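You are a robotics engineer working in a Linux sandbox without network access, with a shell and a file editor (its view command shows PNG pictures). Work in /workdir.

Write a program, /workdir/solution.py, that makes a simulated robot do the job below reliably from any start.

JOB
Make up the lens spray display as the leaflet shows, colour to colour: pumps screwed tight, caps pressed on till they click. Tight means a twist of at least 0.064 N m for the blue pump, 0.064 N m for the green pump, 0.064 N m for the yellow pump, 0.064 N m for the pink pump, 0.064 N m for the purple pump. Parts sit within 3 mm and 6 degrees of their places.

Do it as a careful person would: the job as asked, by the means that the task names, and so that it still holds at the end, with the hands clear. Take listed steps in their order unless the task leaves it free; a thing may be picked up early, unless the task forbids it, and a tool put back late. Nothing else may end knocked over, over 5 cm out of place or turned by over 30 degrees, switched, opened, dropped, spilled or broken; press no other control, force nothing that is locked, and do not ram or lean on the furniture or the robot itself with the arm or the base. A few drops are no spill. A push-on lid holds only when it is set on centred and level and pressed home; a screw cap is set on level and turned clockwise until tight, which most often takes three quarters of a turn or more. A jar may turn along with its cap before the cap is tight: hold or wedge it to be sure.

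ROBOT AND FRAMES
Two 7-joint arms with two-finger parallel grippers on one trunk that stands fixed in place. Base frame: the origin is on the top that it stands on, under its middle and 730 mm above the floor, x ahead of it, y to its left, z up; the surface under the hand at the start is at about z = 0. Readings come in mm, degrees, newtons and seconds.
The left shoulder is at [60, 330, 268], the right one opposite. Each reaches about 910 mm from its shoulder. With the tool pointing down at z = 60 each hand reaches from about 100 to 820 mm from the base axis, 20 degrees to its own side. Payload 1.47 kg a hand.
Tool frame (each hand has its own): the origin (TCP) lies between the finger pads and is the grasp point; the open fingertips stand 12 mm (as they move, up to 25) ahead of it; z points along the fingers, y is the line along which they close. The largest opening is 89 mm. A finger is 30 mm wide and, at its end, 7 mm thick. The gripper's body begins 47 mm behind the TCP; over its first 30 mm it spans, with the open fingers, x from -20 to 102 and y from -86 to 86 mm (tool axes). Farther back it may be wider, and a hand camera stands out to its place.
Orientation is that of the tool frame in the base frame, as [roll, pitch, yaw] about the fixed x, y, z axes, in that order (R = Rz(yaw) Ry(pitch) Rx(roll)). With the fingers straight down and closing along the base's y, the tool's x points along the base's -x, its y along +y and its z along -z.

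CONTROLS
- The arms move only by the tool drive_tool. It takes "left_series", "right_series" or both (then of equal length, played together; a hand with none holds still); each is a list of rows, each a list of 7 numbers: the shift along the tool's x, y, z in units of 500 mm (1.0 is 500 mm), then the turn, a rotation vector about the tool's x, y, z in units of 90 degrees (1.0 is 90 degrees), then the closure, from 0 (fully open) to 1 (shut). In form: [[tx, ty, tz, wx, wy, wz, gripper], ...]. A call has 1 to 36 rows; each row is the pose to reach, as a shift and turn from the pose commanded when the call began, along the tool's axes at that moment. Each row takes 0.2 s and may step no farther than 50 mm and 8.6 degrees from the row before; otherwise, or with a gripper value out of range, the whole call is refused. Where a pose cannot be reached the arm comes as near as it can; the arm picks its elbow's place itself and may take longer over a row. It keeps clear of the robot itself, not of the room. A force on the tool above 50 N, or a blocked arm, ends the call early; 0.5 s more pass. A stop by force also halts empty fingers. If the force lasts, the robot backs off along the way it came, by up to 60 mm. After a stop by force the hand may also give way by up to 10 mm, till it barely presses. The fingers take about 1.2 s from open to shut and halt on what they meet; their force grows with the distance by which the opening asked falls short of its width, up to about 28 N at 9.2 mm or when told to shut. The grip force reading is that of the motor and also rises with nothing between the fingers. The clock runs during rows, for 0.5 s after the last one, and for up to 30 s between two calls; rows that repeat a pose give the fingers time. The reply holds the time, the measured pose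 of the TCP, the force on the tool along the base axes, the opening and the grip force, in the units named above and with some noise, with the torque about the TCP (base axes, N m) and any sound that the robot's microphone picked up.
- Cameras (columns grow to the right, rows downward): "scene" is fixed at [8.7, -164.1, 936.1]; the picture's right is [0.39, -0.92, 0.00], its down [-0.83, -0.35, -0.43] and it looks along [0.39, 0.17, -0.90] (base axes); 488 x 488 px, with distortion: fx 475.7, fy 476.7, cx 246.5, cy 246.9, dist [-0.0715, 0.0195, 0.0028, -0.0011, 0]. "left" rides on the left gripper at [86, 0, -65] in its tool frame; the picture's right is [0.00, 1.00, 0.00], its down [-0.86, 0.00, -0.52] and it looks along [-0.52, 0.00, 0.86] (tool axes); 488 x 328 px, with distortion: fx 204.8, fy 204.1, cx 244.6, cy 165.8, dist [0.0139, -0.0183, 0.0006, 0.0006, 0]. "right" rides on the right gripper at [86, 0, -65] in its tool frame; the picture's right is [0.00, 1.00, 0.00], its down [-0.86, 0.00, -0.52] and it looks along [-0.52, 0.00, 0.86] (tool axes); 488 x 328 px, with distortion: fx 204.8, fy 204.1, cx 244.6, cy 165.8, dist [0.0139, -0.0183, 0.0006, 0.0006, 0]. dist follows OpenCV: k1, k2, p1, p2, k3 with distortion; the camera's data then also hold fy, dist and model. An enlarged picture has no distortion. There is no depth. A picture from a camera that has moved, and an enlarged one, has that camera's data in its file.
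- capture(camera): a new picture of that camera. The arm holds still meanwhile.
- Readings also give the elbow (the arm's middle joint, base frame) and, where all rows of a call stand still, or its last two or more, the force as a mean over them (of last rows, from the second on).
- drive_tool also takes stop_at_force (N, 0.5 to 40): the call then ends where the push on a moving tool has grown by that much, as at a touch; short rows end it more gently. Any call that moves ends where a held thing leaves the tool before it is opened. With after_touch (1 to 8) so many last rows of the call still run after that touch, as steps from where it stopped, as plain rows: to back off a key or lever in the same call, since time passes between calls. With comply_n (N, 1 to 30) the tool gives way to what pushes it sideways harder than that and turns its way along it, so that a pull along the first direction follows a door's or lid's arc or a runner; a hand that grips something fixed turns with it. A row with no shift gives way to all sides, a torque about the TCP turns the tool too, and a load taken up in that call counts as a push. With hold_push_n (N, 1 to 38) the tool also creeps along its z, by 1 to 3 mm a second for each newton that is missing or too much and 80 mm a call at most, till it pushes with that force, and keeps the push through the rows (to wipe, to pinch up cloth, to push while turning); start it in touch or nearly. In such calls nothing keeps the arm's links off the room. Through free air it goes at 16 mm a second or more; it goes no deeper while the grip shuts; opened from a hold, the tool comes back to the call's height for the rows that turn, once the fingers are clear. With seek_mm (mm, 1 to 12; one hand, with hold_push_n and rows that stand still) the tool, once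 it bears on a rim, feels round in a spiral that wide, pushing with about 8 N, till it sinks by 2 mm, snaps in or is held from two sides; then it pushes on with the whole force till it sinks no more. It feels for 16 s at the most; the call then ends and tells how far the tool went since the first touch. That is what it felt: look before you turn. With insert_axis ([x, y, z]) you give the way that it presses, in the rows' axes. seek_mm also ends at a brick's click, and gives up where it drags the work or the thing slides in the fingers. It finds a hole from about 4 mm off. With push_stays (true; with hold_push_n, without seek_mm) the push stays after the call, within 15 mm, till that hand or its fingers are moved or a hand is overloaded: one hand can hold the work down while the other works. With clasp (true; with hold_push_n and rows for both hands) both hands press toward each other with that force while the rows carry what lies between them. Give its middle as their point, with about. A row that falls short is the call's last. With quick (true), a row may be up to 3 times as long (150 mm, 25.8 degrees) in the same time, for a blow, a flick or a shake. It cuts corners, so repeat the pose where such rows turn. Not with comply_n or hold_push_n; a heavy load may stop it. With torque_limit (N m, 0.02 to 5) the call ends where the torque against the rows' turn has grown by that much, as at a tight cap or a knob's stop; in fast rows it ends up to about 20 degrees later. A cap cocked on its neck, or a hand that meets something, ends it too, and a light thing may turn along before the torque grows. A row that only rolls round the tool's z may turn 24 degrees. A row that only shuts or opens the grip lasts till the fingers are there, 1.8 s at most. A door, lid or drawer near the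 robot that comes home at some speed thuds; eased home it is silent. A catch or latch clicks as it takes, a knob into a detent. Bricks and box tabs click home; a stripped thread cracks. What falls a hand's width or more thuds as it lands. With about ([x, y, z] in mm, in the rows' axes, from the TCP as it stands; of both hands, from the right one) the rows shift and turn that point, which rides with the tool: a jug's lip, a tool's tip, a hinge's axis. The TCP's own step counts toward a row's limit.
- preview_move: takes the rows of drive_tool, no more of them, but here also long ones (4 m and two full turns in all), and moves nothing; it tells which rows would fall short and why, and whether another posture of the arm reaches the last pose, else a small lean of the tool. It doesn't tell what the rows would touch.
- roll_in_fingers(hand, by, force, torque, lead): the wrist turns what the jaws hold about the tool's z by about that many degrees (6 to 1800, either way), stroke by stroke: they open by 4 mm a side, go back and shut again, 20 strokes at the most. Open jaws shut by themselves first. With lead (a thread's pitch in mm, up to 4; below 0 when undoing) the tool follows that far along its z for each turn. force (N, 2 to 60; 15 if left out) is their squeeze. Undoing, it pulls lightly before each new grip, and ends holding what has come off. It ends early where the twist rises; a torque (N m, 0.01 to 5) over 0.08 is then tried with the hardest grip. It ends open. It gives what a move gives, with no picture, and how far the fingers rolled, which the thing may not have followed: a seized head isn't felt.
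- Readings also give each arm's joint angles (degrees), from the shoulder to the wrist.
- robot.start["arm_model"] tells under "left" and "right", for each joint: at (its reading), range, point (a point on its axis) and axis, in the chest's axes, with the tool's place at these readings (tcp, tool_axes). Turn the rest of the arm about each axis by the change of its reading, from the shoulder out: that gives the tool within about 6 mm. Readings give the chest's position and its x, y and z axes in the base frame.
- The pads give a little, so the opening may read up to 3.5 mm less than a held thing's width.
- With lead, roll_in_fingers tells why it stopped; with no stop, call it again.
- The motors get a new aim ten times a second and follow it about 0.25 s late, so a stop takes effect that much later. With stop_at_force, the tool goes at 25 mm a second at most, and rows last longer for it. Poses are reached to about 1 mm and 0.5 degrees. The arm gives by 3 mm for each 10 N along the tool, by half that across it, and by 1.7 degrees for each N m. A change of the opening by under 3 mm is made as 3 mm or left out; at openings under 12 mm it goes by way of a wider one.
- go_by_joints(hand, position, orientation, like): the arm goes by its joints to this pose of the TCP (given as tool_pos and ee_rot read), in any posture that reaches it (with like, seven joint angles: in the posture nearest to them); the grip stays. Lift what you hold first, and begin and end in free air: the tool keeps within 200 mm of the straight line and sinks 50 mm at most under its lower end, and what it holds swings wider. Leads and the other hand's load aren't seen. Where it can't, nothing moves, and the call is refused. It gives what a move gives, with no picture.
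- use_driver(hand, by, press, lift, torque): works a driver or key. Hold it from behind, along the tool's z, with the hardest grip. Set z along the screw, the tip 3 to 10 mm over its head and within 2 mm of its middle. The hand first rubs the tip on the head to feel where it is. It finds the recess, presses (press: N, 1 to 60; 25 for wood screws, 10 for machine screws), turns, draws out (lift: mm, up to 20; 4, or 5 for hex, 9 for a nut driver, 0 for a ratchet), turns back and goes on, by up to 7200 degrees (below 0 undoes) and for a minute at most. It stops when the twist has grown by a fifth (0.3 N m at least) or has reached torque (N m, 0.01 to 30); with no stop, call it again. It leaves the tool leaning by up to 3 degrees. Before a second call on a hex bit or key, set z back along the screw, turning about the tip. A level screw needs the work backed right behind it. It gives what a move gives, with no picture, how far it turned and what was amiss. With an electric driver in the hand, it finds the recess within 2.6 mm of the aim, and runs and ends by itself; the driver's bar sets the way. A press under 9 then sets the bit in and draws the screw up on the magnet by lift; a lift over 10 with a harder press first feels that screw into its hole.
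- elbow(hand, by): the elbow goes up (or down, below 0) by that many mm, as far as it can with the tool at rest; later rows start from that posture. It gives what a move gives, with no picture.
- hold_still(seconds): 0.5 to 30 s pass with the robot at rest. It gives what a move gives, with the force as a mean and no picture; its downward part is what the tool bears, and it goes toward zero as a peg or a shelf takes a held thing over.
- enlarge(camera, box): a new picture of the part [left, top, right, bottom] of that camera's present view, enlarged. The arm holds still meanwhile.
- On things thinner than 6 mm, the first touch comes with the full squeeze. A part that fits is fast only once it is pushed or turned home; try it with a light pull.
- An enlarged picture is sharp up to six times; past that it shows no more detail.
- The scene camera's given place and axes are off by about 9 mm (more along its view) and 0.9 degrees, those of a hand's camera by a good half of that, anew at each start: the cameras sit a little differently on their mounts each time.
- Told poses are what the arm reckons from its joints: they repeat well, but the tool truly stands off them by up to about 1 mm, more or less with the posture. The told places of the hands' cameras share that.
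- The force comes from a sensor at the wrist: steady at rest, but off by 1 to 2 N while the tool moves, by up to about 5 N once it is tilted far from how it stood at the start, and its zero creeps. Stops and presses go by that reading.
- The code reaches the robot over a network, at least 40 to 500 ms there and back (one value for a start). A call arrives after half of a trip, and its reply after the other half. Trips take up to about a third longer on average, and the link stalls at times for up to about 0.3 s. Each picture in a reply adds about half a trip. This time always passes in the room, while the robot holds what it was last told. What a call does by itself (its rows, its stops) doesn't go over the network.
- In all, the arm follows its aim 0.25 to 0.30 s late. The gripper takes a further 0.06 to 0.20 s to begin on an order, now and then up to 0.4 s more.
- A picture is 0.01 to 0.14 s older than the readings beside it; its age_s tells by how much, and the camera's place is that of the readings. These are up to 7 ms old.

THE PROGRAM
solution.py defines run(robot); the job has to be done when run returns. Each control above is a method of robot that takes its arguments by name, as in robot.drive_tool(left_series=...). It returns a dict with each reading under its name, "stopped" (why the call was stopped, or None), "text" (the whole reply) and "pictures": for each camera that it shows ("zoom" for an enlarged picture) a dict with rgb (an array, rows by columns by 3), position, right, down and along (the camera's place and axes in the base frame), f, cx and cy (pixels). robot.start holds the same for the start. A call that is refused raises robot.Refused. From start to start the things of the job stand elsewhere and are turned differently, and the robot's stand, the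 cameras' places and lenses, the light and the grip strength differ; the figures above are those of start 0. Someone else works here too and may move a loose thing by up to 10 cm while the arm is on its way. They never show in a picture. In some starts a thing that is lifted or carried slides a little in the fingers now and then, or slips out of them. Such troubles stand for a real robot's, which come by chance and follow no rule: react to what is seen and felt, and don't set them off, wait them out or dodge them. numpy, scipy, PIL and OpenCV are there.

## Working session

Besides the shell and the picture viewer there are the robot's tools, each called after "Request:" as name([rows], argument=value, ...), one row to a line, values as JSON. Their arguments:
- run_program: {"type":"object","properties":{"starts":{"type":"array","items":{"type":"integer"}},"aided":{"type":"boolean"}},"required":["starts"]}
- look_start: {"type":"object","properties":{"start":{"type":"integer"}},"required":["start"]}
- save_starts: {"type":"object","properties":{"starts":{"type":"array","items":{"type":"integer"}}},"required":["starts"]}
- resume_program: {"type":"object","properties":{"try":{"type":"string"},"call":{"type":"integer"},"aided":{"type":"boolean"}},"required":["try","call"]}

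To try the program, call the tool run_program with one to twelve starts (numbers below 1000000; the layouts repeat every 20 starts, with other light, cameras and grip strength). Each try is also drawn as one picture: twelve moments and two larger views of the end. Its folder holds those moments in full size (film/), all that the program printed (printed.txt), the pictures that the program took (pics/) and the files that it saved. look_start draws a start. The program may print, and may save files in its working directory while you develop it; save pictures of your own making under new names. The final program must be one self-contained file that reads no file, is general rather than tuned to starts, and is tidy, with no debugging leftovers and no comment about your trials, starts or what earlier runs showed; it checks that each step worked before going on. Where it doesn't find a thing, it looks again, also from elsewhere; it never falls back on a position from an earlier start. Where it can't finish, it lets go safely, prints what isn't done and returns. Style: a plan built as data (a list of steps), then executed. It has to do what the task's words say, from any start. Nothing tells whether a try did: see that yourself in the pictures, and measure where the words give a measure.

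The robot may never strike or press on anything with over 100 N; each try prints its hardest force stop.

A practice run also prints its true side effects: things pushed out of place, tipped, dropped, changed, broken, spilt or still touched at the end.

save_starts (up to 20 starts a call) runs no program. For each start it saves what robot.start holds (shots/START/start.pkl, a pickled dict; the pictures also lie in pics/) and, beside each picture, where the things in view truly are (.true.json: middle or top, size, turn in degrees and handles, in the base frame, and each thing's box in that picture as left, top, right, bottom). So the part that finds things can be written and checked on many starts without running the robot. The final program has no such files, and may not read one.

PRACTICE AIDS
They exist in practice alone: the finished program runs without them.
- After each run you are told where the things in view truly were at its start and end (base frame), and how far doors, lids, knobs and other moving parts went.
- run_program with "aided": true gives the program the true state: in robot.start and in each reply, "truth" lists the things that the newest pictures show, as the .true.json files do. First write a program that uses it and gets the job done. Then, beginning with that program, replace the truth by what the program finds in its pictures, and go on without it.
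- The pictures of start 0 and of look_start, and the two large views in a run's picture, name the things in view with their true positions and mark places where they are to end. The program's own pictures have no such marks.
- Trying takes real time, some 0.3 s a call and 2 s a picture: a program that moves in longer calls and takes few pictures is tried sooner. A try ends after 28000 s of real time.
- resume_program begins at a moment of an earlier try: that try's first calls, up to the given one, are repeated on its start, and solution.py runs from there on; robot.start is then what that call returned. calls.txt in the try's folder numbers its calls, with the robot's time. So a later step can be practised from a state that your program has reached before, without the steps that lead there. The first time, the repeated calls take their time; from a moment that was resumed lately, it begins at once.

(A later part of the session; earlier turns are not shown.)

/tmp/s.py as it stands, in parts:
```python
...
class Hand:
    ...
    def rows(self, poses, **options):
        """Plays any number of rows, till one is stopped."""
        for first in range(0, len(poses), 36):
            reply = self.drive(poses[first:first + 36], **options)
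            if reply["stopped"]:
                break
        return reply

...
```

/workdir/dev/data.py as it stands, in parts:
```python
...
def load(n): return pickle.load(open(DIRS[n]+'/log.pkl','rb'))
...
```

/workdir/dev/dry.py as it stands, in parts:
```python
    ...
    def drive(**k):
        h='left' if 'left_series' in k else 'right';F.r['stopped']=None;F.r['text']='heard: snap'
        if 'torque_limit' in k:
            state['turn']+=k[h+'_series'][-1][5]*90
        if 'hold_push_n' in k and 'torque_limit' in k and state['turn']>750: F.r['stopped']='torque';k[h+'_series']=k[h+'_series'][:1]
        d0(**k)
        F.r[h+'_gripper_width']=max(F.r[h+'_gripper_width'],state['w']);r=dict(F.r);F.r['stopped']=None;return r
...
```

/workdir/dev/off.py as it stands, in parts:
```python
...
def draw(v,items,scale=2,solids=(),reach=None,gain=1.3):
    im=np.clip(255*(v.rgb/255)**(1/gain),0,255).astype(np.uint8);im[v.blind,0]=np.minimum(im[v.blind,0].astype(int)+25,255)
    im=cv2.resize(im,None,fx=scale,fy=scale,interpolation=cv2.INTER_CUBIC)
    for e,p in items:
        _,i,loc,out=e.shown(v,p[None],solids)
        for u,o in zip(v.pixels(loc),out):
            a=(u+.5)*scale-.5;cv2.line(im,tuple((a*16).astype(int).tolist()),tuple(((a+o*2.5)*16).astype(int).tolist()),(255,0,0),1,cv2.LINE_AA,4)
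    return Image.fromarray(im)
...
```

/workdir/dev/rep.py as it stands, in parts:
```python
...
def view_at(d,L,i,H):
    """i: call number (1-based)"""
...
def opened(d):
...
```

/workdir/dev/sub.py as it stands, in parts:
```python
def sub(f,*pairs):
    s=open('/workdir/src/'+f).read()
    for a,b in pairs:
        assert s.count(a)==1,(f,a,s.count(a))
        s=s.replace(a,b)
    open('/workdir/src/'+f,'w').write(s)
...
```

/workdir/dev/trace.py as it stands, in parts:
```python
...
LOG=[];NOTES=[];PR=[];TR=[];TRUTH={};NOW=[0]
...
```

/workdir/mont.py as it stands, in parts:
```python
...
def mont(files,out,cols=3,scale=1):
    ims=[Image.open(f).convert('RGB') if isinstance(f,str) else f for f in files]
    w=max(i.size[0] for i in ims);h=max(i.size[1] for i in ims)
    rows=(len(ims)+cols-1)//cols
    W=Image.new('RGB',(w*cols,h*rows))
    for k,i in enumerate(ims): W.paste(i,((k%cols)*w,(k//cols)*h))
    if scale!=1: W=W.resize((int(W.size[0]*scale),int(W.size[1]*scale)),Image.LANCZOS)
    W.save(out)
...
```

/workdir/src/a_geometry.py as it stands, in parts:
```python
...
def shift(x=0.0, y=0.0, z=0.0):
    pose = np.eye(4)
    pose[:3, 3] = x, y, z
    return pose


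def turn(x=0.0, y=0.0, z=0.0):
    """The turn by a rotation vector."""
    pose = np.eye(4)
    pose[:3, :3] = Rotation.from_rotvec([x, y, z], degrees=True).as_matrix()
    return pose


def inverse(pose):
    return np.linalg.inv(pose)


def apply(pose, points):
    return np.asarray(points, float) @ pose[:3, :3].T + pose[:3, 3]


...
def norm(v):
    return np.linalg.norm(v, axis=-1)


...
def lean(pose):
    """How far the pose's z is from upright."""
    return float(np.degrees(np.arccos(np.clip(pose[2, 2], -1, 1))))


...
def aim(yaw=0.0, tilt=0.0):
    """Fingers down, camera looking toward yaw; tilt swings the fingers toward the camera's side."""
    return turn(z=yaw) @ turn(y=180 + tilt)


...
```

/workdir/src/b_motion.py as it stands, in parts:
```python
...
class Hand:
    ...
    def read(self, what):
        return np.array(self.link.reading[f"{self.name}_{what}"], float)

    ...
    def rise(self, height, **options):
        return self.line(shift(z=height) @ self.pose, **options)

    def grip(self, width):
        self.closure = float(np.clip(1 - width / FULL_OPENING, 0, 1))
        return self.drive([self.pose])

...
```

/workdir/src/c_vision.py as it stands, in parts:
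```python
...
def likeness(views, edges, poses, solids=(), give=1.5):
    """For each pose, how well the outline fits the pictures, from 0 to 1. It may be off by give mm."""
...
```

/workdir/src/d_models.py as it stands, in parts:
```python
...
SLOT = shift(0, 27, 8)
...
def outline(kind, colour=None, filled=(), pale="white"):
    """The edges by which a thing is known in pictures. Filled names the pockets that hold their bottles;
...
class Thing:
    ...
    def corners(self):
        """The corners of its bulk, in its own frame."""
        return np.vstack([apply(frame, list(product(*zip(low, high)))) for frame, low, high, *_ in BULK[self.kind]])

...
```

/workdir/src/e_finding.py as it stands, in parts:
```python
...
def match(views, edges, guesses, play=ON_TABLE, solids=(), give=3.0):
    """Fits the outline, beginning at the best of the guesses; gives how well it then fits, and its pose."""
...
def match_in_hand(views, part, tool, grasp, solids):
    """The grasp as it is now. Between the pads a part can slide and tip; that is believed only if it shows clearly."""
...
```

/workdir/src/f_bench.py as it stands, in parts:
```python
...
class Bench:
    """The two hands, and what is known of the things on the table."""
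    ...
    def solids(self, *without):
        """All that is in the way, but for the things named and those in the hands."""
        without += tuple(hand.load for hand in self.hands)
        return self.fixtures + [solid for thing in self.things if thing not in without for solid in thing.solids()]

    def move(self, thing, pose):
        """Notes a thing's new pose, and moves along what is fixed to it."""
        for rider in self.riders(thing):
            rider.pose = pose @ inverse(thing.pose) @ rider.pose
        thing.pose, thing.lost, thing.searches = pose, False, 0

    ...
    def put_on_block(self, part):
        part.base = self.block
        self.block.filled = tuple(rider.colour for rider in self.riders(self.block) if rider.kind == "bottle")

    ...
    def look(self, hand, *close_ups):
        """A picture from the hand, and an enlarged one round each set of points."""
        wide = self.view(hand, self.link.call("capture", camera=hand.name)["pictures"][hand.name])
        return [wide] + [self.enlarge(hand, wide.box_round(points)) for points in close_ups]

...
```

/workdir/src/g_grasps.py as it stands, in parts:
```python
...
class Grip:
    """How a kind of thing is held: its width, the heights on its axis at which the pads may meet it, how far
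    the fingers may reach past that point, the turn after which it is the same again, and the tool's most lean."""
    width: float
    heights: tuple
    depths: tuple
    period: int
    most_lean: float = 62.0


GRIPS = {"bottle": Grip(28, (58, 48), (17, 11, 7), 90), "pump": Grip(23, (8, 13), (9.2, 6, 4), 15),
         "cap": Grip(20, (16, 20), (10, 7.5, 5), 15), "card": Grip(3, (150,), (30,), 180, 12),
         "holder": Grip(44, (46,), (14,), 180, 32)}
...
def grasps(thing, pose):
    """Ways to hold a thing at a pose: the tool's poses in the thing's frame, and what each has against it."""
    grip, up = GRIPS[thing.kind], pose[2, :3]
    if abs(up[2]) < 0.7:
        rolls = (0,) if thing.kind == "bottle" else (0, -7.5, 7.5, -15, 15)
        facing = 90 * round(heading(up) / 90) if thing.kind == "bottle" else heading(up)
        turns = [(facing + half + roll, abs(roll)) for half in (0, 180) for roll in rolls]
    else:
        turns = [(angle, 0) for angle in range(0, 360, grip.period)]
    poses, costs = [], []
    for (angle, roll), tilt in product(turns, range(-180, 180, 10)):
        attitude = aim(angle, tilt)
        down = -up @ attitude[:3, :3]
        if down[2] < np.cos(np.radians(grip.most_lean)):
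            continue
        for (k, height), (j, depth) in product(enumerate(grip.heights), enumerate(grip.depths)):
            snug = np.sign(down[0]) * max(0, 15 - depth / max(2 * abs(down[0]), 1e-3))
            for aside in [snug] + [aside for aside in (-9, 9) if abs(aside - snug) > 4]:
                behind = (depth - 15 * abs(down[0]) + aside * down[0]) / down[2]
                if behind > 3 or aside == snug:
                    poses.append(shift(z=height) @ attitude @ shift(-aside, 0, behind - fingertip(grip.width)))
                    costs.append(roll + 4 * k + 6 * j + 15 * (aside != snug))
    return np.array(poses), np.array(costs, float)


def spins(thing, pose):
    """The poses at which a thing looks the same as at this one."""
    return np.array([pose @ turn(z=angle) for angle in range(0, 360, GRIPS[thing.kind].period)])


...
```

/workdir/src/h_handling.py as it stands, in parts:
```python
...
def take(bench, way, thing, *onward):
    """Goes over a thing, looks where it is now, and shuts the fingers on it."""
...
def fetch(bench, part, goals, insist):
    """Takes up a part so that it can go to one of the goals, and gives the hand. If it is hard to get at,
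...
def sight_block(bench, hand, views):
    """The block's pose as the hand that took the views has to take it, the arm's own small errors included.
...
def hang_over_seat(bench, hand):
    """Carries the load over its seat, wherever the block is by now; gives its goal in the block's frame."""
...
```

View /tmp/a.png

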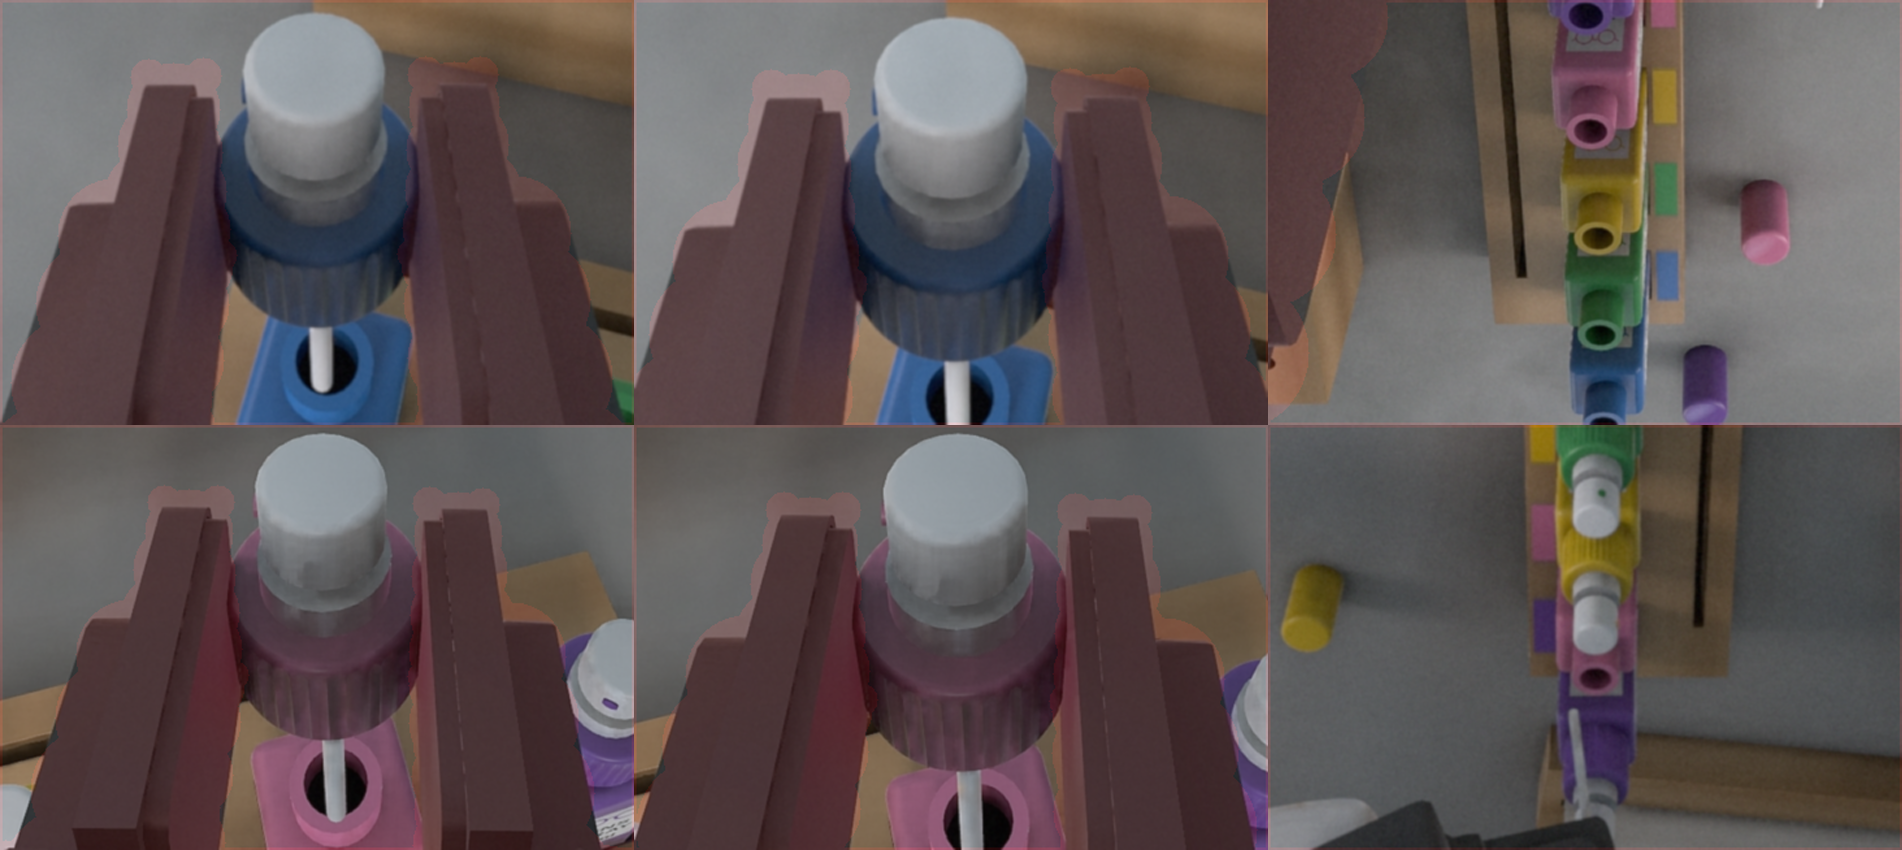

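```bash
cd /workdir && cat > dev/slides.py <<'E'
"""events in which a held thing moved in the fingers (from truth)"""
import sys,pickle,re,numpy as np
from scipy.spatial.transform import Rotation as R
np.set_printoptions(precision=1,suppress=True,linewidth=200)
def tool(r,h):
    T=np.eye(4);T[:3,3]=r[h+'_tool_pos'];T[:3,:3]=R.from_euler('xyz',r[h+'_ee_rot'],degrees=True).as_matrix();return T
tot={}
for d in sys.argv[1:]:
    try: L=pickle.load(open(d+'/log.pkl','rb'))
    except Exception: continue
    tr=open(d+'/trace.txt').read().split('\n');take=None
    for line in tr:
        m=re.match(r'\s*(\d+)\s+\S+ TAKE (.*) (left|right) lean',line)
        if m: take=m.group(2),m.group(3)
        m=re.match(r'\s*(\d+)\s+\S+\s+gripped',line)
        if not m or take[0]=='holder': continue
        i0=int(m.group(1))-1;name,h=take;name='header card' if name=='card' else name;rows=[];last=None
        for i in range(i0,len(L)):
            a,k,r=L[i]
            if isinstance(r,str): continue
            if k.get(h+'_series') and k[h+'_series'][-1][6]<.999: break
            if 'left_tool_pos' in r: last=r
            t=[x for x in r.get('truth',[]) if x['name']==name]
            if t and a!='enlarge' and last:
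                T=tool(last,h);rows.append((i,(np.linalg.inv(T)@np.r_[t[0]['centre'],1])[:3],t[0]['tilt'],T,last[h+'_gripper_width'],k.get('stop_at_force')))
                if k.get('stop_at_force')==4: break
        if len(rows)<2: continue
        kind=name.split()[1];tot[kind]=tot.get(kind,0)+1
        dc=rows[-1][1]-rows[0][1]
        if np.linalg.norm(dc)>2.2 or 2<rows[-1][2]<60:
            print(d[-11:],i0,name,'down0',-rows[0][3][2,[0,2]],'down1',-rows[-1][3][2,[0,2]],' '.join(f"{(x[1]-rows[0][1])[[0,2]].round().astype(int).tolist()}/{x[2]}".replace(' ','') for x in rows[1:]),'w',rows[0][4],rows[-1][4])
print(tot)
E
python3 dev/slides.py runs/02[3-9]_start* runs/030_start*
```

```text
Traceback (most recent call last):
  File "/workdir/dev/slides.py", line 11, in <module>
    tr=open(d+'/trace.txt').read().split('\n');take=None
       ~~~~^^^^^^^^^^^^^^^^
FileNotFoundError: [Errno 2] No such file or directory: 'runs/023_start22/trace.txt'
```

```bash
cd /workdir && python3 dev/slides.py $(dirname runs/*/trace.txt)
```

```text
026_start20 174 green pump down0 [-0.2  1. ] down1 [-0.4  0.9] [0,0]/2 [-1,0]/3 [-1,0]/2 [-1,-1]/17 [-2,0]/17 [0,0]/19 w 22.8 22.3
026_start20 266 purple pump down0 [0. 1.] down1 [-1. -0.] [0,0]/90 [0,0]/0 [0,0]/0 [0,0]/1 [0,0]/1 [0,0]/3 w 22.3 22.3
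026_start20 343 purple pump down0 [0.2 1. ] down1 [0.2 1. ] [-1,0]/9 [0,0]/9 [0,0]/9 [-1,1]/9 [-1,1]/9 [0,0]/11 [-4,-1]/21 [-4,-1]/21 [-3,0]/21 [-3,-1]/21 [-3,-1]/21 [-4,0]/21 [-4,-1]/22 [-3,0]/21 [-4,-1]/21 [-4,0]/21 [-4,0]/21 [-4,0]/22 [-4,0]/23 [-4,-1]/23 [-4,0]/23 w 22.8 22.3
026_start22 134 blue pump down0 [-0.8  0.6] down1 [0.8 0.5] [0,0]/90 [-1,0]/57 [0,1]/45 [-1,1]/1 [-1,1]/1 [0,1]/1 [0,1]/1 [0,1]/17 [-3,2]/31 [-3,3]/31 w 22.7 22.7
026_start25 261 blue pump down0 [0.3 0.9] down1 [-0.9  0.5] [0,0]/90 [1,0]/0 [0,0]/0 [1,0]/10 [1,0]/10 [0,0]/10 [1,-1]/11 [1,0]/11 w 22.9 22.9
026_start25 312 pink pump down0 [-0.9  0.5] down1 [0.5 0.9] [0,1]/104 [0,1]/39 [0,0]/14 [0,0]/14 [0,1]/14 [-1,0]/14 [0,0]/14 [0,0]/16 [0,1]/16 [0,0]/16 [0,0]/17 [0,0]/17 [0,0]/17 [1,0]/17 [0,1]/17 [0,0]/17 [0,0]/16 [0,0]/17 [0,0]/17 [0,-1]/18 [1,-1]/21 [1,-1]/21 w 22.5 22.1
026_start30 40 blue bottle down0 [0. 1.] down1 [-0.  1.] [-1,5]/0 [0,5]/1 [0,5]/1 [0,5]/0 [0,5]/0 [0,5]/1 [0,5]/1 [-1,5]/1 w 27.9 27.9
027_start40 174 green pump down0 [0.2 1. ] down1 [0.2 1. ] [0,0]/3 [0,0]/3 [0,0]/3 [0,-1]/3 w 22.4 22.4
027_start41 41 yellow cap down0 [0.2 1. ] down1 [0.1 1. ] [-1,0]/0 [0,-1]/0 [0,-1]/0 [0,0]/7 w 19.9 19.9
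027_start43 106 purple bottle down0 [0.2 1. ] down1 [0.2 1. ] [1,1]/0 [1,0]/0 [1,0]/0 [0,0]/0 w 28.1 28.1
027_start44 76 yellow bottle down0 [-0.2  1. ] down1 [-0.2  1. ] [0,1]/0 [0,2]/0 [0,2]/0 [0,2]/0 w 27.9 27.9
027_start45 57 green bottle down0 [-0.  1.] down1 [-0.  1.] [0,2]/1 [1,3]/1 [1,3]/1 [1,2]/0 w 28.1 28.1
027_start48 128 blue pump down0 [0.2 1. ] down1 [0.2 1. ] [0,0]/3 [2,-1]/3 [2,0]/3 [2,0]/3 w 22.0 22.0
027_start48 166 green pump down0 [0.2 1. ] down1 [-1.   0.2] [0,0]/90 [0,1]/3 [0,1]/3 [1,0]/3 w 22.7 22.7
027_start48 243 purple pump down0 [-0.8  0.6] down1 [0.6 0.8] [0,0]/90 [0,-4]/4 [0,-4]/4 [0,-3]/4 w 22.7 22.0
027_start50 40 blue bottle down0 [-0.  1.] down1 [0. 1.] [0,3]/1 [-56,132]/90 w 28.1 0.0
030_start53 93 pink bottle down0 [-0.  1.] down1 [0. 1.] [0,0]/0 [0,0]/0 [0,0]/0 [0,3]/0 w 28.1 28.1
030_start53 465 header card down0 [-0.  1.] down1 [0. 1.] [0,0]/0 [0,8]/0 [0,8]/0 [0,7]/0 w 2.9 2.9
030_start54 60 green bottle down0 [0. 1.] down1 [-0.  1.] [0,3]/0 [0,3]/0 [0,2]/0 [0,3]/0 w 28.1 28.1
030_start54 113 purple bottle down0 [0.2 1. ] down1 [0.2 1. ] [1,4]/1 [1,4]/1 [1,4]/1 [1,4]/1 w 28.1 28.1
030_start55 395 yellow cap down0 [0. 1.] down1 [0. 1.] [0,0]/0 [-1,12]/3 [-1,12]/3 [-2,13]/3 w 20.5 19.4
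030_start56 289 yellow pump down0 [-0.8  0.6] down1 [0.6 0.8] [0,0]/90 [0,0]/73 [0,0]/68 [0,0]/3 [0,0]/3 [2,-3]/6 w 22.5 22.1
030_start56 354 pink pump down0 [0.3 0.9] down1 [-0.9  0.3] [1,0]/100 [0,0]/10 [0,0]/10 [0,0]/10 w 22.9 22.9
030_start57 75 yellow bottle down0 [-0.  1.] down1 [-0.  1.] [0,4]/0 [0,5]/0 [0,5]/0 [-1,4]/0 w 28.1 28.1
030_start57 133 blue pump down0 [-0.  1.] down1 [-1. -0.] [0,1]/90 [-3,1]/0 [-3,1]/0 [-4,0]/0 w 21.9 21.9
030_start57 306 purple pump down0 [0.2 1. ] down1 [-1.   0.2] [0,0]/90 [0,-1]/10 [0,-1]/3 [0,-1]/3 [0,-1]/3 w 21.9 21.9
030_start59 57 green bottle down0 [0. 1.] down1 [-0.  1.] [1,2]/1 [0,2]/1 [0,2]/1 [0,2]/1 w 28.1 28.1
030_start59 221 yellow pump down0 [-0.  1.] down1 [-1.  0.] [0,0]/90 [0,0]/96 [0,0]/106 [-3,0]/0 [-4,0]/0 [-4,0]/0 [-3,1]/0 w 22.4 22.0
030_start59 374 blue cap down0 [0.2 1. ] down1 [0.2 1. ] [1,0]/0 [1,0]/0 [1,0]/0 [1,-2]/1 w 19.8 19.8
030_start61 40 blue bottle down0 [0. 1.] down1 [0. 1.] [0,1]/0 [0,1]/0 [0,1]/0 [-1,4]/0 w 28.0 28.0
030_start61 58 green bottle down0 [0. 1.] down1 [0. 1.] [-1,1]/0 [0,2]/0 [0,2]/0 [0,2]/0 w 28.0 28.0
030_start61 92 pink bottle down0 [0. 1.] down1 [-0.  1.] [0,0]/0 [0,6]/0 [0,6]/0 [0,6]/0 w 28.0 28.0
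030_start61 134 blue pump down0 [0.3 0.9] down1 [-0.9  0.3] [0,0]/97 [0,0]/7 [0,0]/7 [-1,0]/7 w 22.8 22.8
030_start62 315 pink pump down0 [0.2 1. ] down1 [-1.   0.2] [0,1]/90 [-2,0]/1 [-2,0]/1 [-2,0]/1 w 22.7 22.7
030_start62 466 header card down0 [-0.  1.] down1 [-0.  1.] [0,0]/0 [-2,1]/0 [-2,0]/0 [-1,0]/0 [-2,0]/0 w 2.7 2.7
{'bottle': 128, 'pump': 156, 'cap': 48, 'card': 13}
```

```bash
cd /workdir && cat > /tmp/t2.py <<'E'
exec(open('/workdir/dev/rep.py').read())
ims=[]
for d,ang in (('030_start61',8),('030_start56',10)):
    L,H,blk=opened(d);N=pickle.load(open(f'/workdir/runs/{d}/notes.pkl','rb'))[0]
    print(N['i'])
    V=[view_at(d,L,i,H) for i in range(N['i']-3,N['i']+1)]
    part=Thing(N['kind'],N['colour']);tool,g=N['tool'],N['grasp'];E=outline(part.kind,part.colour,pale='any')
    est=match_in_hand(V[1::2],part,tool,g,N['solids'])
    c=shift(z=-7.25);ax=g[:3,1]
    cands=[tool@inverse(g)@c@turn(*(ax*s*ang))@inverse(c) for s in (1,-1)]
    P=[tool@inverse(g),tool@inverse(est)]+cands
    print([ (likeness(V[1:2],E,p[None],N['solids'],0.8)[0].round(2),likeness(V[3:4],E,p[None],N['solids'],0.8)[0].round(2)) for p in P])
    for p in P: ims.append(draw(V[1],[(E,p)],scale=1))
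mont(ims,'/tmp/a.png',4)
E
python3 /tmp/t2.py
```

```text
146
[(np.float64(0.42), np.float64(0.0)), (np.float64(0.62), np.float64(0.0)), (np.float64(0.34), np.float64(0.0)), (np.float64(0.45), np.float64(0.0))]
303
[(np.float64(0.51), np.float64(0.11)), (np.float64(0.76), np.float64(0.34)), (np.float64(0.55), np.float64(0.3)), (np.float64(0.52), np.float64(0.14))]
```

View /tmp/a.png

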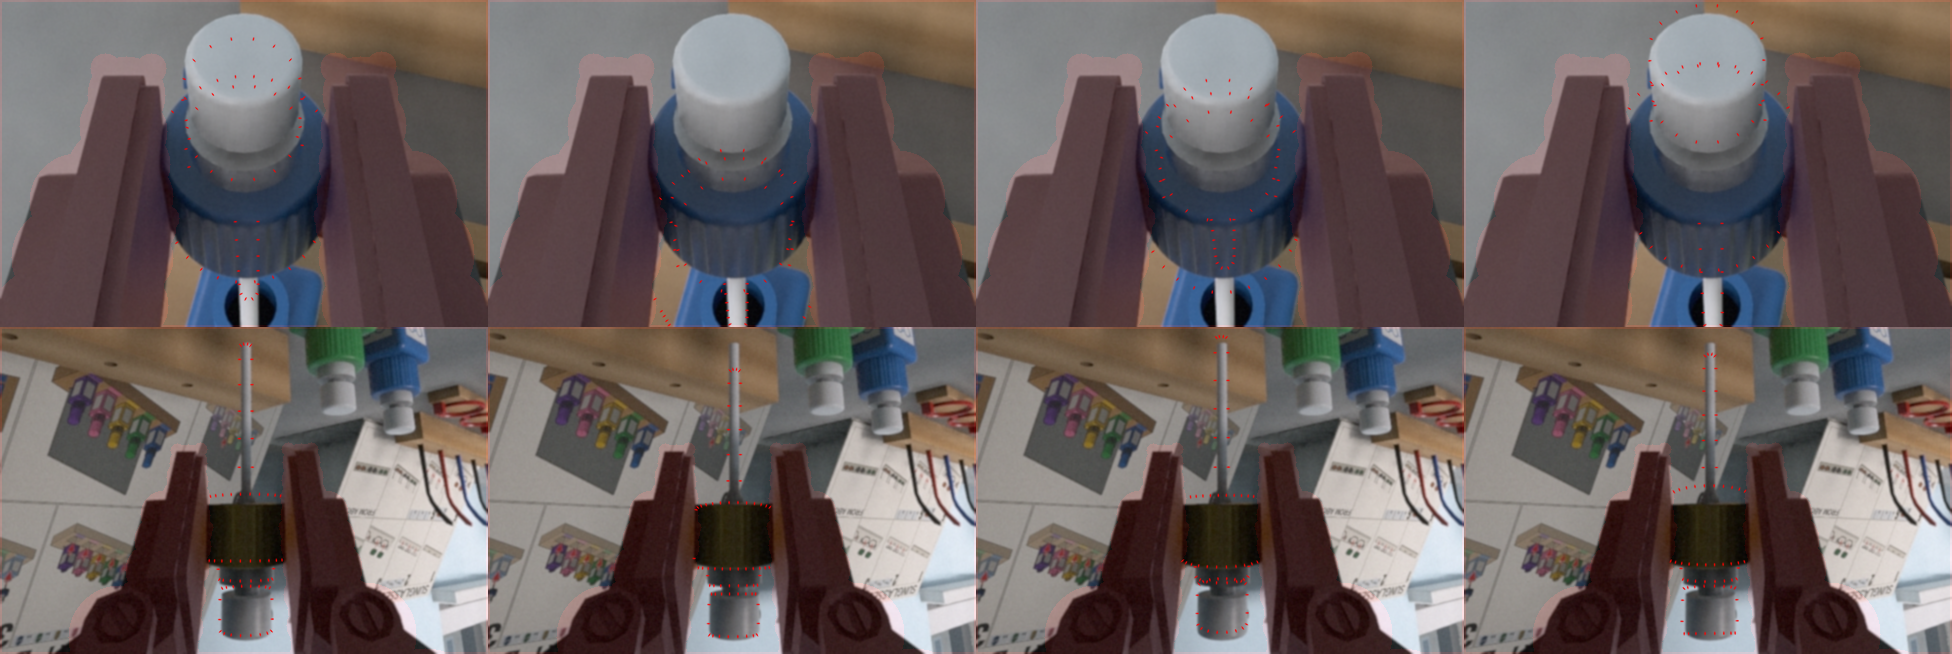

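```bash
cd /workdir && cat > /tmp/t3.py <<'E'
import sys,pickle,glob,numpy as np
from scipy.spatial.transform import Rotation as R
np.set_printoptions(precision=2,suppress=True,linewidth=200)
def tool(r,h):
    T=np.eye(4);T[:3,3]=r[h+'_tool_pos'];T[:3,:3]=R.from_euler('xyz',r[h+'_ee_rot'],degrees=True).as_matrix();return T
rows=[]
for d in sorted(glob.glob('runs/030_start*')):
    L=pickle.load(open(d+'/log.pkl','rb'));last=L[0][2];prev={}
    for i,(a,k,r) in enumerate(L[1:],1):
        if isinstance(r,str) or 'left_tool_pos' not in r: continue
        for h in('left','right'):
            s=k.get(h+'_series')
            if s and not r['stopped'] and 'hold_push_n' not in k and 'out of reach' not in r['text']:
                S=np.eye(4);S[:3,3]=np.array(s[-1][:3])*500;S[:3,:3]=R.from_rotvec(np.array(s[-1][3:6])*90,degrees=True).as_matrix()
                G=tool(last,h)@S;E=np.linalg.inv(G)@tool(r,h);e=np.r_[E[:3,3],R.from_matrix(E[:3,:3]).as_rotvec(degrees=True)]
                rows.append((np.linalg.norm(S[:3,3]),np.linalg.norm(s[-1][3:6])*90,len(s),*e,*prev.get(h,np.zeros(6)),-G[2,2]))
                prev[h]=e
            elif s or k.get('hand')==h: prev[h]=np.zeros(6)
        last=r
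A=np.array(rows)
for lo,hi in((0,.01),(.01,4),(4,16),(16,40),(40,90),(90,200)):
    m=(A[:,0]>=lo)&(A[:,0]<hi)&(A[:,1]<5)&(A[:,-1]>.9)
    print(lo,hi,m.sum(),'mean',A[m,3:9].mean(0),'sd',A[m,3:9].std(0))
    m2=m&(abs(A[:,9:15]).sum(1)>0)
    if m2.sum()>10: print('      corr with previous error',[round(np.corrcoef(A[m2,3+j],A[m2,9+j])[0,1],2) for j in range(6)],m2.sum())
E
python3 /tmp/t3.py; grep -n "def aim" -A8 src/a_geometry.py; grep -n "def fingertip" -A5 src/a_geometry.py;  grep -n "def hand_spheres" -A32 src/a_geometry.py
```

```text
0 0.01 1090 mean [ 0.01 -0.    0.14 -0.   -0.   -0.03] sd [0.22 0.21 0.43 0.09 0.1  0.14]
      corr with previous error [np.float64(-0.31), np.float64(-0.36), np.float64(-0.52), np.float64(-0.24), np.float64(-0.27), np.float64(-0.31)] 591
0.01 4 187 mean [-0.01  0.01  0.05 -0.01  0.01  0.14] sd [0.39 0.39 0.64 0.16 0.17 0.18]
      corr with previous error [np.float64(-0.53), np.float64(-0.35), np.float64(-0.2), np.float64(-0.43), np.float64(-0.33), np.float64(-0.31)] 187
4 16 77 mean [-0.14  0.03  0.01 -0.01 -0.   -0.01] sd [0.45 0.44 0.38 0.13 0.16 0.15]
      corr with previous error [np.float64(-0.51), np.float64(-0.06), np.float64(-0.64), np.float64(-0.06), np.float64(-0.19), np.float64(-0.2)] 26
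16 40 4 mean [ 0.43 -0.06 -0.61  0.01 -0.05 -0.04] sd [0.34 0.37 0.73 0.06 0.05 0.06]
40 90 165 mean [-0.01 -0.04 -0.07  0.01 -0.04 -0.02] sd [0.56 0.48 0.64 0.18 0.15 0.19]
90 200 679 mean [ 0.01 -0.01 -0.06 -0.   -0.    0.  ] sd [0.49 0.48 0.46 0.13 0.13 0.11]
      corr with previous error [np.float64(-0.06), np.float64(-0.04), np.float64(-0.38), np.float64(-0.16), np.float64(-0.16), np.float64(-0.03)] 395
92:def aim(yaw=0.0, tilt=0.0):
93-    """Fingers down, camera looking toward yaw; tilt swings the fingers toward the camera's side."""
94-    return turn(z=yaw) @ turn(y=180 + tilt)
95-
96-
97-# ---------------------------------------------------------------- the arms
98-
99-FULL_OPENING = 89.0
100-CAMERA_PLACE = np.array([86.0, 0, -65])
115:def fingertip(width):
116-    """How far the fingertips stand ahead of the TCP at this opening."""
117-    return float(np.sqrt(55.0 ** 2 - (width / 2 - 8.9) ** 2) - 30.0)
118-
119-
120-@lru_cache(maxsize=None)
121:def hand_spheres(width):
122-    """Spheres that fill the gripper at this opening: x, y, z in the tool frame, radius."""
123-    tip, pad = fingertip(width), width / 2
124-    knuckle = np.array([pad + 11, tip - 46])
125-    elbow = np.array([np.interp(width, (0, 40, 89), (40, 61, 78)), np.interp(width, (0, 40, 89), (-46, -48, -65))])
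126-    half = [(x, pad + 3.5, tip - z, 3.5) for x in np.linspace(-12.5, 12.5, 5) for z in (3.5, 9, 16, 24, 32, 39)]
127-    half += [(x, pad + y, tip - 0.5, 0.5) for x in (-14.5, 14.5) for y in (0.5, 6.5)]
128-    half += [(x, pad + 9, tip - z, 4.5) for x in (-4, 4) for z in (13, 21, 29, 37)]
129-    half += [(x, *knuckle, 8) for x in (-8, 8)]
130-    half += [(0, *(knuckle + (elbow - knuckle) * k), 9) for k in (0.33, 0.66, 1.0)]
131-    half += [(0, (elbow[0] + 50) / 2, elbow[1] - 14, 10), (0, 33, -66, 23), (0, 28, -95, 29), (0, 15, -125, 36)]
132-    half += [(-45, 7, z, 17) for z in (-88, -108)]
133-    middle = [(0, 0, -66, 23), (0, 0, -95, 29), (91, 0, -79, 24), (50, 0, -110, 9), (66, 0, -100, 9)]
134-    return np.array(half + [(x, -y, z, r) for x, y, z, r in half] + middle, float)
135-
136-
137-class Arm:
138-    """Forward and inverse kinematics of one arm, for many postures at once."""
139-
140-    def __init__(self, model, chest):
141-        axes = np.array(model["axis"]) @ chest[:3, :3].T
142-        axes /= norm(axes)[:, None]
143-        points = apply(chest, model["point"])
144-        self.set_joints(axes, points)
145-        upright = self.links(-np.array([model["at"]]))[0]
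146-        tool = chest @ shift(*model["tcp"])
147-        tool[:3, :3] = Rotation.from_matrix(chest[:3, :3] @ np.transpose(model["tool_axes"])).as_matrix()
148-        self.tool_upright = upright[7] @ tool
149-        self.set_joints(np.einsum("jab,jb->ja", upright[:7, :3, :3], axes),
150-                        np.array([apply(link, point) for link, point in zip(upright, points)]))
151-        self.low, self.high = np.transpose(model["range"])
152-        self.shoulder = self.points[0]
153-        self.side = np.sign(self.shoulder[1] - chest[1, 3])
```

```bash
cd /workdir && cp -r src /tmp/src_030 && cat dev/sub.py dev/build.sh && cat > /tmp/e1.py <<'E'
exec(open('/workdir/dev/sub.py').read())
sub('g_grasps','''    the fingers may reach past that point, the turn after which it is the same again, and the tool's most lean."""''','''    the fingers may reach past that point, the turn after which it is the same again, and the tool's most lean.
    The card is held off its middle, so that the camera sees its end."""''')
sub('g_grasps','''    most_lean: float = 62.0
''','''    most_lean: float = 62.0
    off_middle: float = 0.0
''')
sub('g_grasps','''Grip(3, (150,), (30,), 180, 12)''','''Grip(3, (150,), (30,), 180, 12, 45)''')
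sub('g_grasps','''        attitude = aim(angle, tilt)
''','''        attitude = turn(z=angle) @ shift(-grip.off_middle) @ aim(0, tilt)
''')
E
python3 /tmp/e1.py; grep -n "off_middle" src/g_grasps.py
```

```text
def sub(f,*pairs):
    s=open('/workdir/src/'+f).read()
    for a,b in pairs:
        assert s.count(a)==1,(f,a,s.count(a))
        s=s.replace(a,b)
    open('/workdir/src/'+f,'w').write(s)
def swap(f,first,last,new):
    """replace from the line starting with first up to (not including) the line starting with last"""
    s=open('/workdir/src/'+f).read();i=s.index(first);j=s.index(last,i+1) if last else len(s)
    open('/workdir/src/'+f,'w').write(s[:i]+new+s[j:])
cd /workdir; cat src/[a-z]_*.py dev/trace.py > solution.py; [ -n "$1" ] && echo "$1" >> solution.py; python3 -c "exec(open('solution.py').read())"Traceback (most recent call last):
  File "/tmp/e1.py", line 2, in <module>
    sub('g_grasps','''    the fingers may reach past that point, the turn after which it is the same again, and the tool's most lean."""''','''    the fingers may reach past that point, the turn after which it is the same again, and the tool's most lean.
    ~~~^^^^^^^^^^^^^^^^^^^^^^^^^^^^^^^^^^^^^^^^^^^^^^^^^^^^^^^^^^^^^^^^^^^^^^^^^^^^^^^^^^^^^^^^^^^^^^^^^^^^^^^^^^^^^^^^^^^^^^^^^^^^^^^^^^^^^^^^^^^^^^^^^^^^^^^^^^^^^^^^^^^^^^^^^^^^^^^^^^^^^^^^^^^^^^^^^^^^^^^^^^^^^^^^^^^^^^^^^^^^^^^^^^^^^^^^^^^^^^^^^^^^^^^
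        The card is held off its middle, so that the camera sees its end."""''')
        ^^^^^^^^^^^^^^^^^^^^^^^^^^^^^^^^^^^^^^^^^^^^^^^^^^^^^^^^^^^^^^^^^^^^^^^^
  File "<string>", line 2, in sub
FileNotFoundError: [Errno 2] No such file or directory: '/workdir/src/g_grasps'
```

```bash
cd /workdir && cat > /tmp/e1.py <<'E'
exec(open('/workdir/dev/sub.py').read())
sub('g_grasps.py',('''the turn after which it is the same again, and the tool's most lean."""''','''the turn after which it is the same again, and the tool's most lean.
    The card is held off its middle, so that the camera sees its end."""'''),
('''    most_lean: float = 62.0
''','''    most_lean: float = 62.0
    off_middle: float = 0.0
'''),('''Grip(3, (150,), (30,), 180, 12)''','''Grip(3, (150,), (30,), 180, 12, 45)'''),
('''        attitude = aim(angle, tilt)
''','''        attitude = turn(z=angle) @ shift(-grip.off_middle) @ aim(0, tilt)
'''))
E
python3 /tmp/e1.py
cat > dev/x_card.py <<'E'

# ---- experiment: the card alone
_refind=Bench.refind
def _rf2(self,thing,views,*a):
    if thing.kind=='card' and self.surveyed: return 1.0
    return _refind(self,thing,views,*a)
Bench.refind=_rf2
is_lying_pump=lambda t:t.kind=='card'
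def slot_card(bench,card,insist):
    hand=fetch(bench,card,spins(card,bench.block.pose@SLOT),insist)
    T('MARK lifted');bench.look(hand,apply(hand.load_pose,card.corners[card.corners[:,0]*hand.grasp[0,0]>0]))
    goal=hang_over_seat(bench,hand);side=np.sign(hand.grasp[0,0]);corner=shift(100*side)
    ends=card.corners[card.corners[:,0]*side>0]
    def tipped(pose,z): return pose@corner@shift(z=z)@turn(y=2.5*side)@inverse(corner)@hand.grasp
    for k,across in enumerate((0,0,.8,-.8,0,1.5,-1.5)):
        hand.line(tipped(bench.block.pose@goal,26),stop_at_force=4)
        T('MARK hover');NOTES.append(dict(i=len(LOG),tool=hand.pose,grasp=hand.grasp,block=bench.block.pose,solids=bench.solids(),mount=hand.mount))
        views=bench.look(hand,apply(hand.load_pose,ends),apply(hand.load_pose,ends[ends[:,2]<1]))
        pose=sight_block(bench,hand,views)@goal@shift(0,across)
        if not hand.line(tipped(pose,16),pace=1,stop_at_force=2.5)['stopped']: break
    hand.line(tipped(pose,8),pose@shift(z=3)@hand.grasp,pose@shift(z=-7)@hand.grasp,pace=2.5,stop_at_force=3)
    r=hand.grip(4.5);T('width',hand.width);hand.drive([hand.pose]*4);T('width',hand.width)
    bench.move(card,bench.block.pose@goal);hand.load=None
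    hand.rise(45,pace=5);hand.rise(55)
    bench.put_on_block(card);bench.look(hand,apply(card.pose,card.corners))
_plan2=make_plan
def make_plan(b): return [s for s in _plan2(b) if s.stage in(1,7,8)]
MOST_TRIES=2
E
bash dev/build.sh "$(cat dev/x_card.py)"; cat dev/dry.py | head -60
```

```text
"""planner dry run on the surveyed layouts: kinematic fake robot, no pictures"""
exec(open("/workdir/dev/off.py").read());import warnings;warnings.simplefilter("ignore")
from fake import Fake
import copy
WORLD=pickle.load(open('/workdir/dev/world.pkl','rb'))
V='-v' in sys.argv
def dry(n,world=None):
    th,cl=world or WORLD[n];st=copy.deepcopy({k:v for k,v in load(n)[0][2].items() if k!='pictures'});F=Fake(globals(),st);state={'turn':0,'w':0};notes=[]
    d0=F.drive_tool
    def drive(**k):
        h='left' if 'left_series' in k else 'right';F.r['stopped']=None;F.r['text']='heard: snap'
        if 'torque_limit' in k:
            state['turn']+=k[h+'_series'][-1][5]*90
        if 'hold_push_n' in k and 'torque_limit' in k and state['turn']>750: F.r['stopped']='torque';k[h+'_series']=k[h+'_series'][:1]
        d0(**k)
        F.r[h+'_gripper_width']=max(F.r[h+'_gripper_width'],state['w']);r=dict(F.r);F.r['stopped']=None;return r
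    F.drive_tool=drive
    B=Bench(F);g=globals()
    def survey_(b,*_):
        for hand in b.hands:
            if hand.pose[2,3]<310: hand.rise(320-hand.pose[2,3])
            hand.mount=shift(86,0,-65);hand.mount[:3,:3]=np.transpose([[0,1,0],[-.855,0,-.519],[-.519,0,.855]])
        b.park(b.hands[1]);list(b.tour())
        b.fixtures=MAST+PEDESTALS+[(*s[:2],False) for s in cl]
        for k,c,p in th:
            if k=='leaflet': b.fixtures=b.fixtures+Thing(k).solids(p)
            else:
                t=b.parts.get((k,c)) or getattr(b,k);t.pose,t.lost=p,False
        b.surveyed=True
    Bench.look=lambda *a:[];Bench.enlarge=lambda *a:0;Bench.refind=lambda *a:1;Bench.watch=lambda *a:0
    g['sight_block']=lambda b,h,v:b.block.pose;g['offset_from']=lambda *a:(1,0)
    def wrapf(name,pre=None,post=None):
        f=g.setdefault('_o_'+name,g[name])
        def w(*a,**k):
            pre and pre(*a);r=f(*a,**k);post and post(r,*a);return r
        w.__name__=name;g[name]=w
    def lam(T): return round(float(np.degrees(np.arccos(np.clip(-T[2,2],-1,1)))))
    def pre_take(b,way,t,*o):
        state['w']=GRIPS[t.kind].width;P=t.pose@way.grasp;Q=way.goal@way.grasp
        gap=lambda T:round(float(b.space(way.hand,state['w']+6,t).hand_gap([T])[0]),1)
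        if V or gap(P)<4 or gap(Q)<4 or lam(Q)>65 or (t.kind!='pump' and lam(P)>30): notes.append(f'{t}:{way.hand.name[0]} {lam(P)}/{lam(Q)} g{gap(P)}/{gap(Q)}')
    wrapf('take',pre_take)
    wrapf('lay_aside',None,lambda r,b,p,*a:r and notes.append(f'ASIDE {p}'))
    wrapf('slide_holder',lambda b,goal:notes.append(f'SLIDE {(goal-b.holder.pose)[:2,3].round()}'))
    def post_stroke(r,b,p):
        state['w']=23;state['turn']=0
        if r[2]<200 or V: notes.append(f'stroke {p} {r[2]}')
    wrapf('screwing_stroke',None,post_stroke)
    plan=make_plan(B);plan[0].action=survey_
    for s in plan:
        def mk(f,s):
            def a(*x):
                try: f(*x)
                except Trouble as e: notes.append(f'!{s}: {e}');raise
            a.__name__=f.__name__;return a
        s.action=mk(s.action,s)
    t0=time.time();execute(B,plan);un=[s for s in plan if s.subject not in B.done]
    print(n,f'cpu {time.time()-t0:.0f} sim {F.r["t"]:.0f}','UNDONE '+str([f'{s}: {s.trouble}' for s in un]) if un else 'ok','|','; '.join(notes)[:900],flush=True)
if __name__=='__main__':
    for n in [int(a) for a in sys.argv[1:] if a.isdigit()] or WORLD: dry(n)
```

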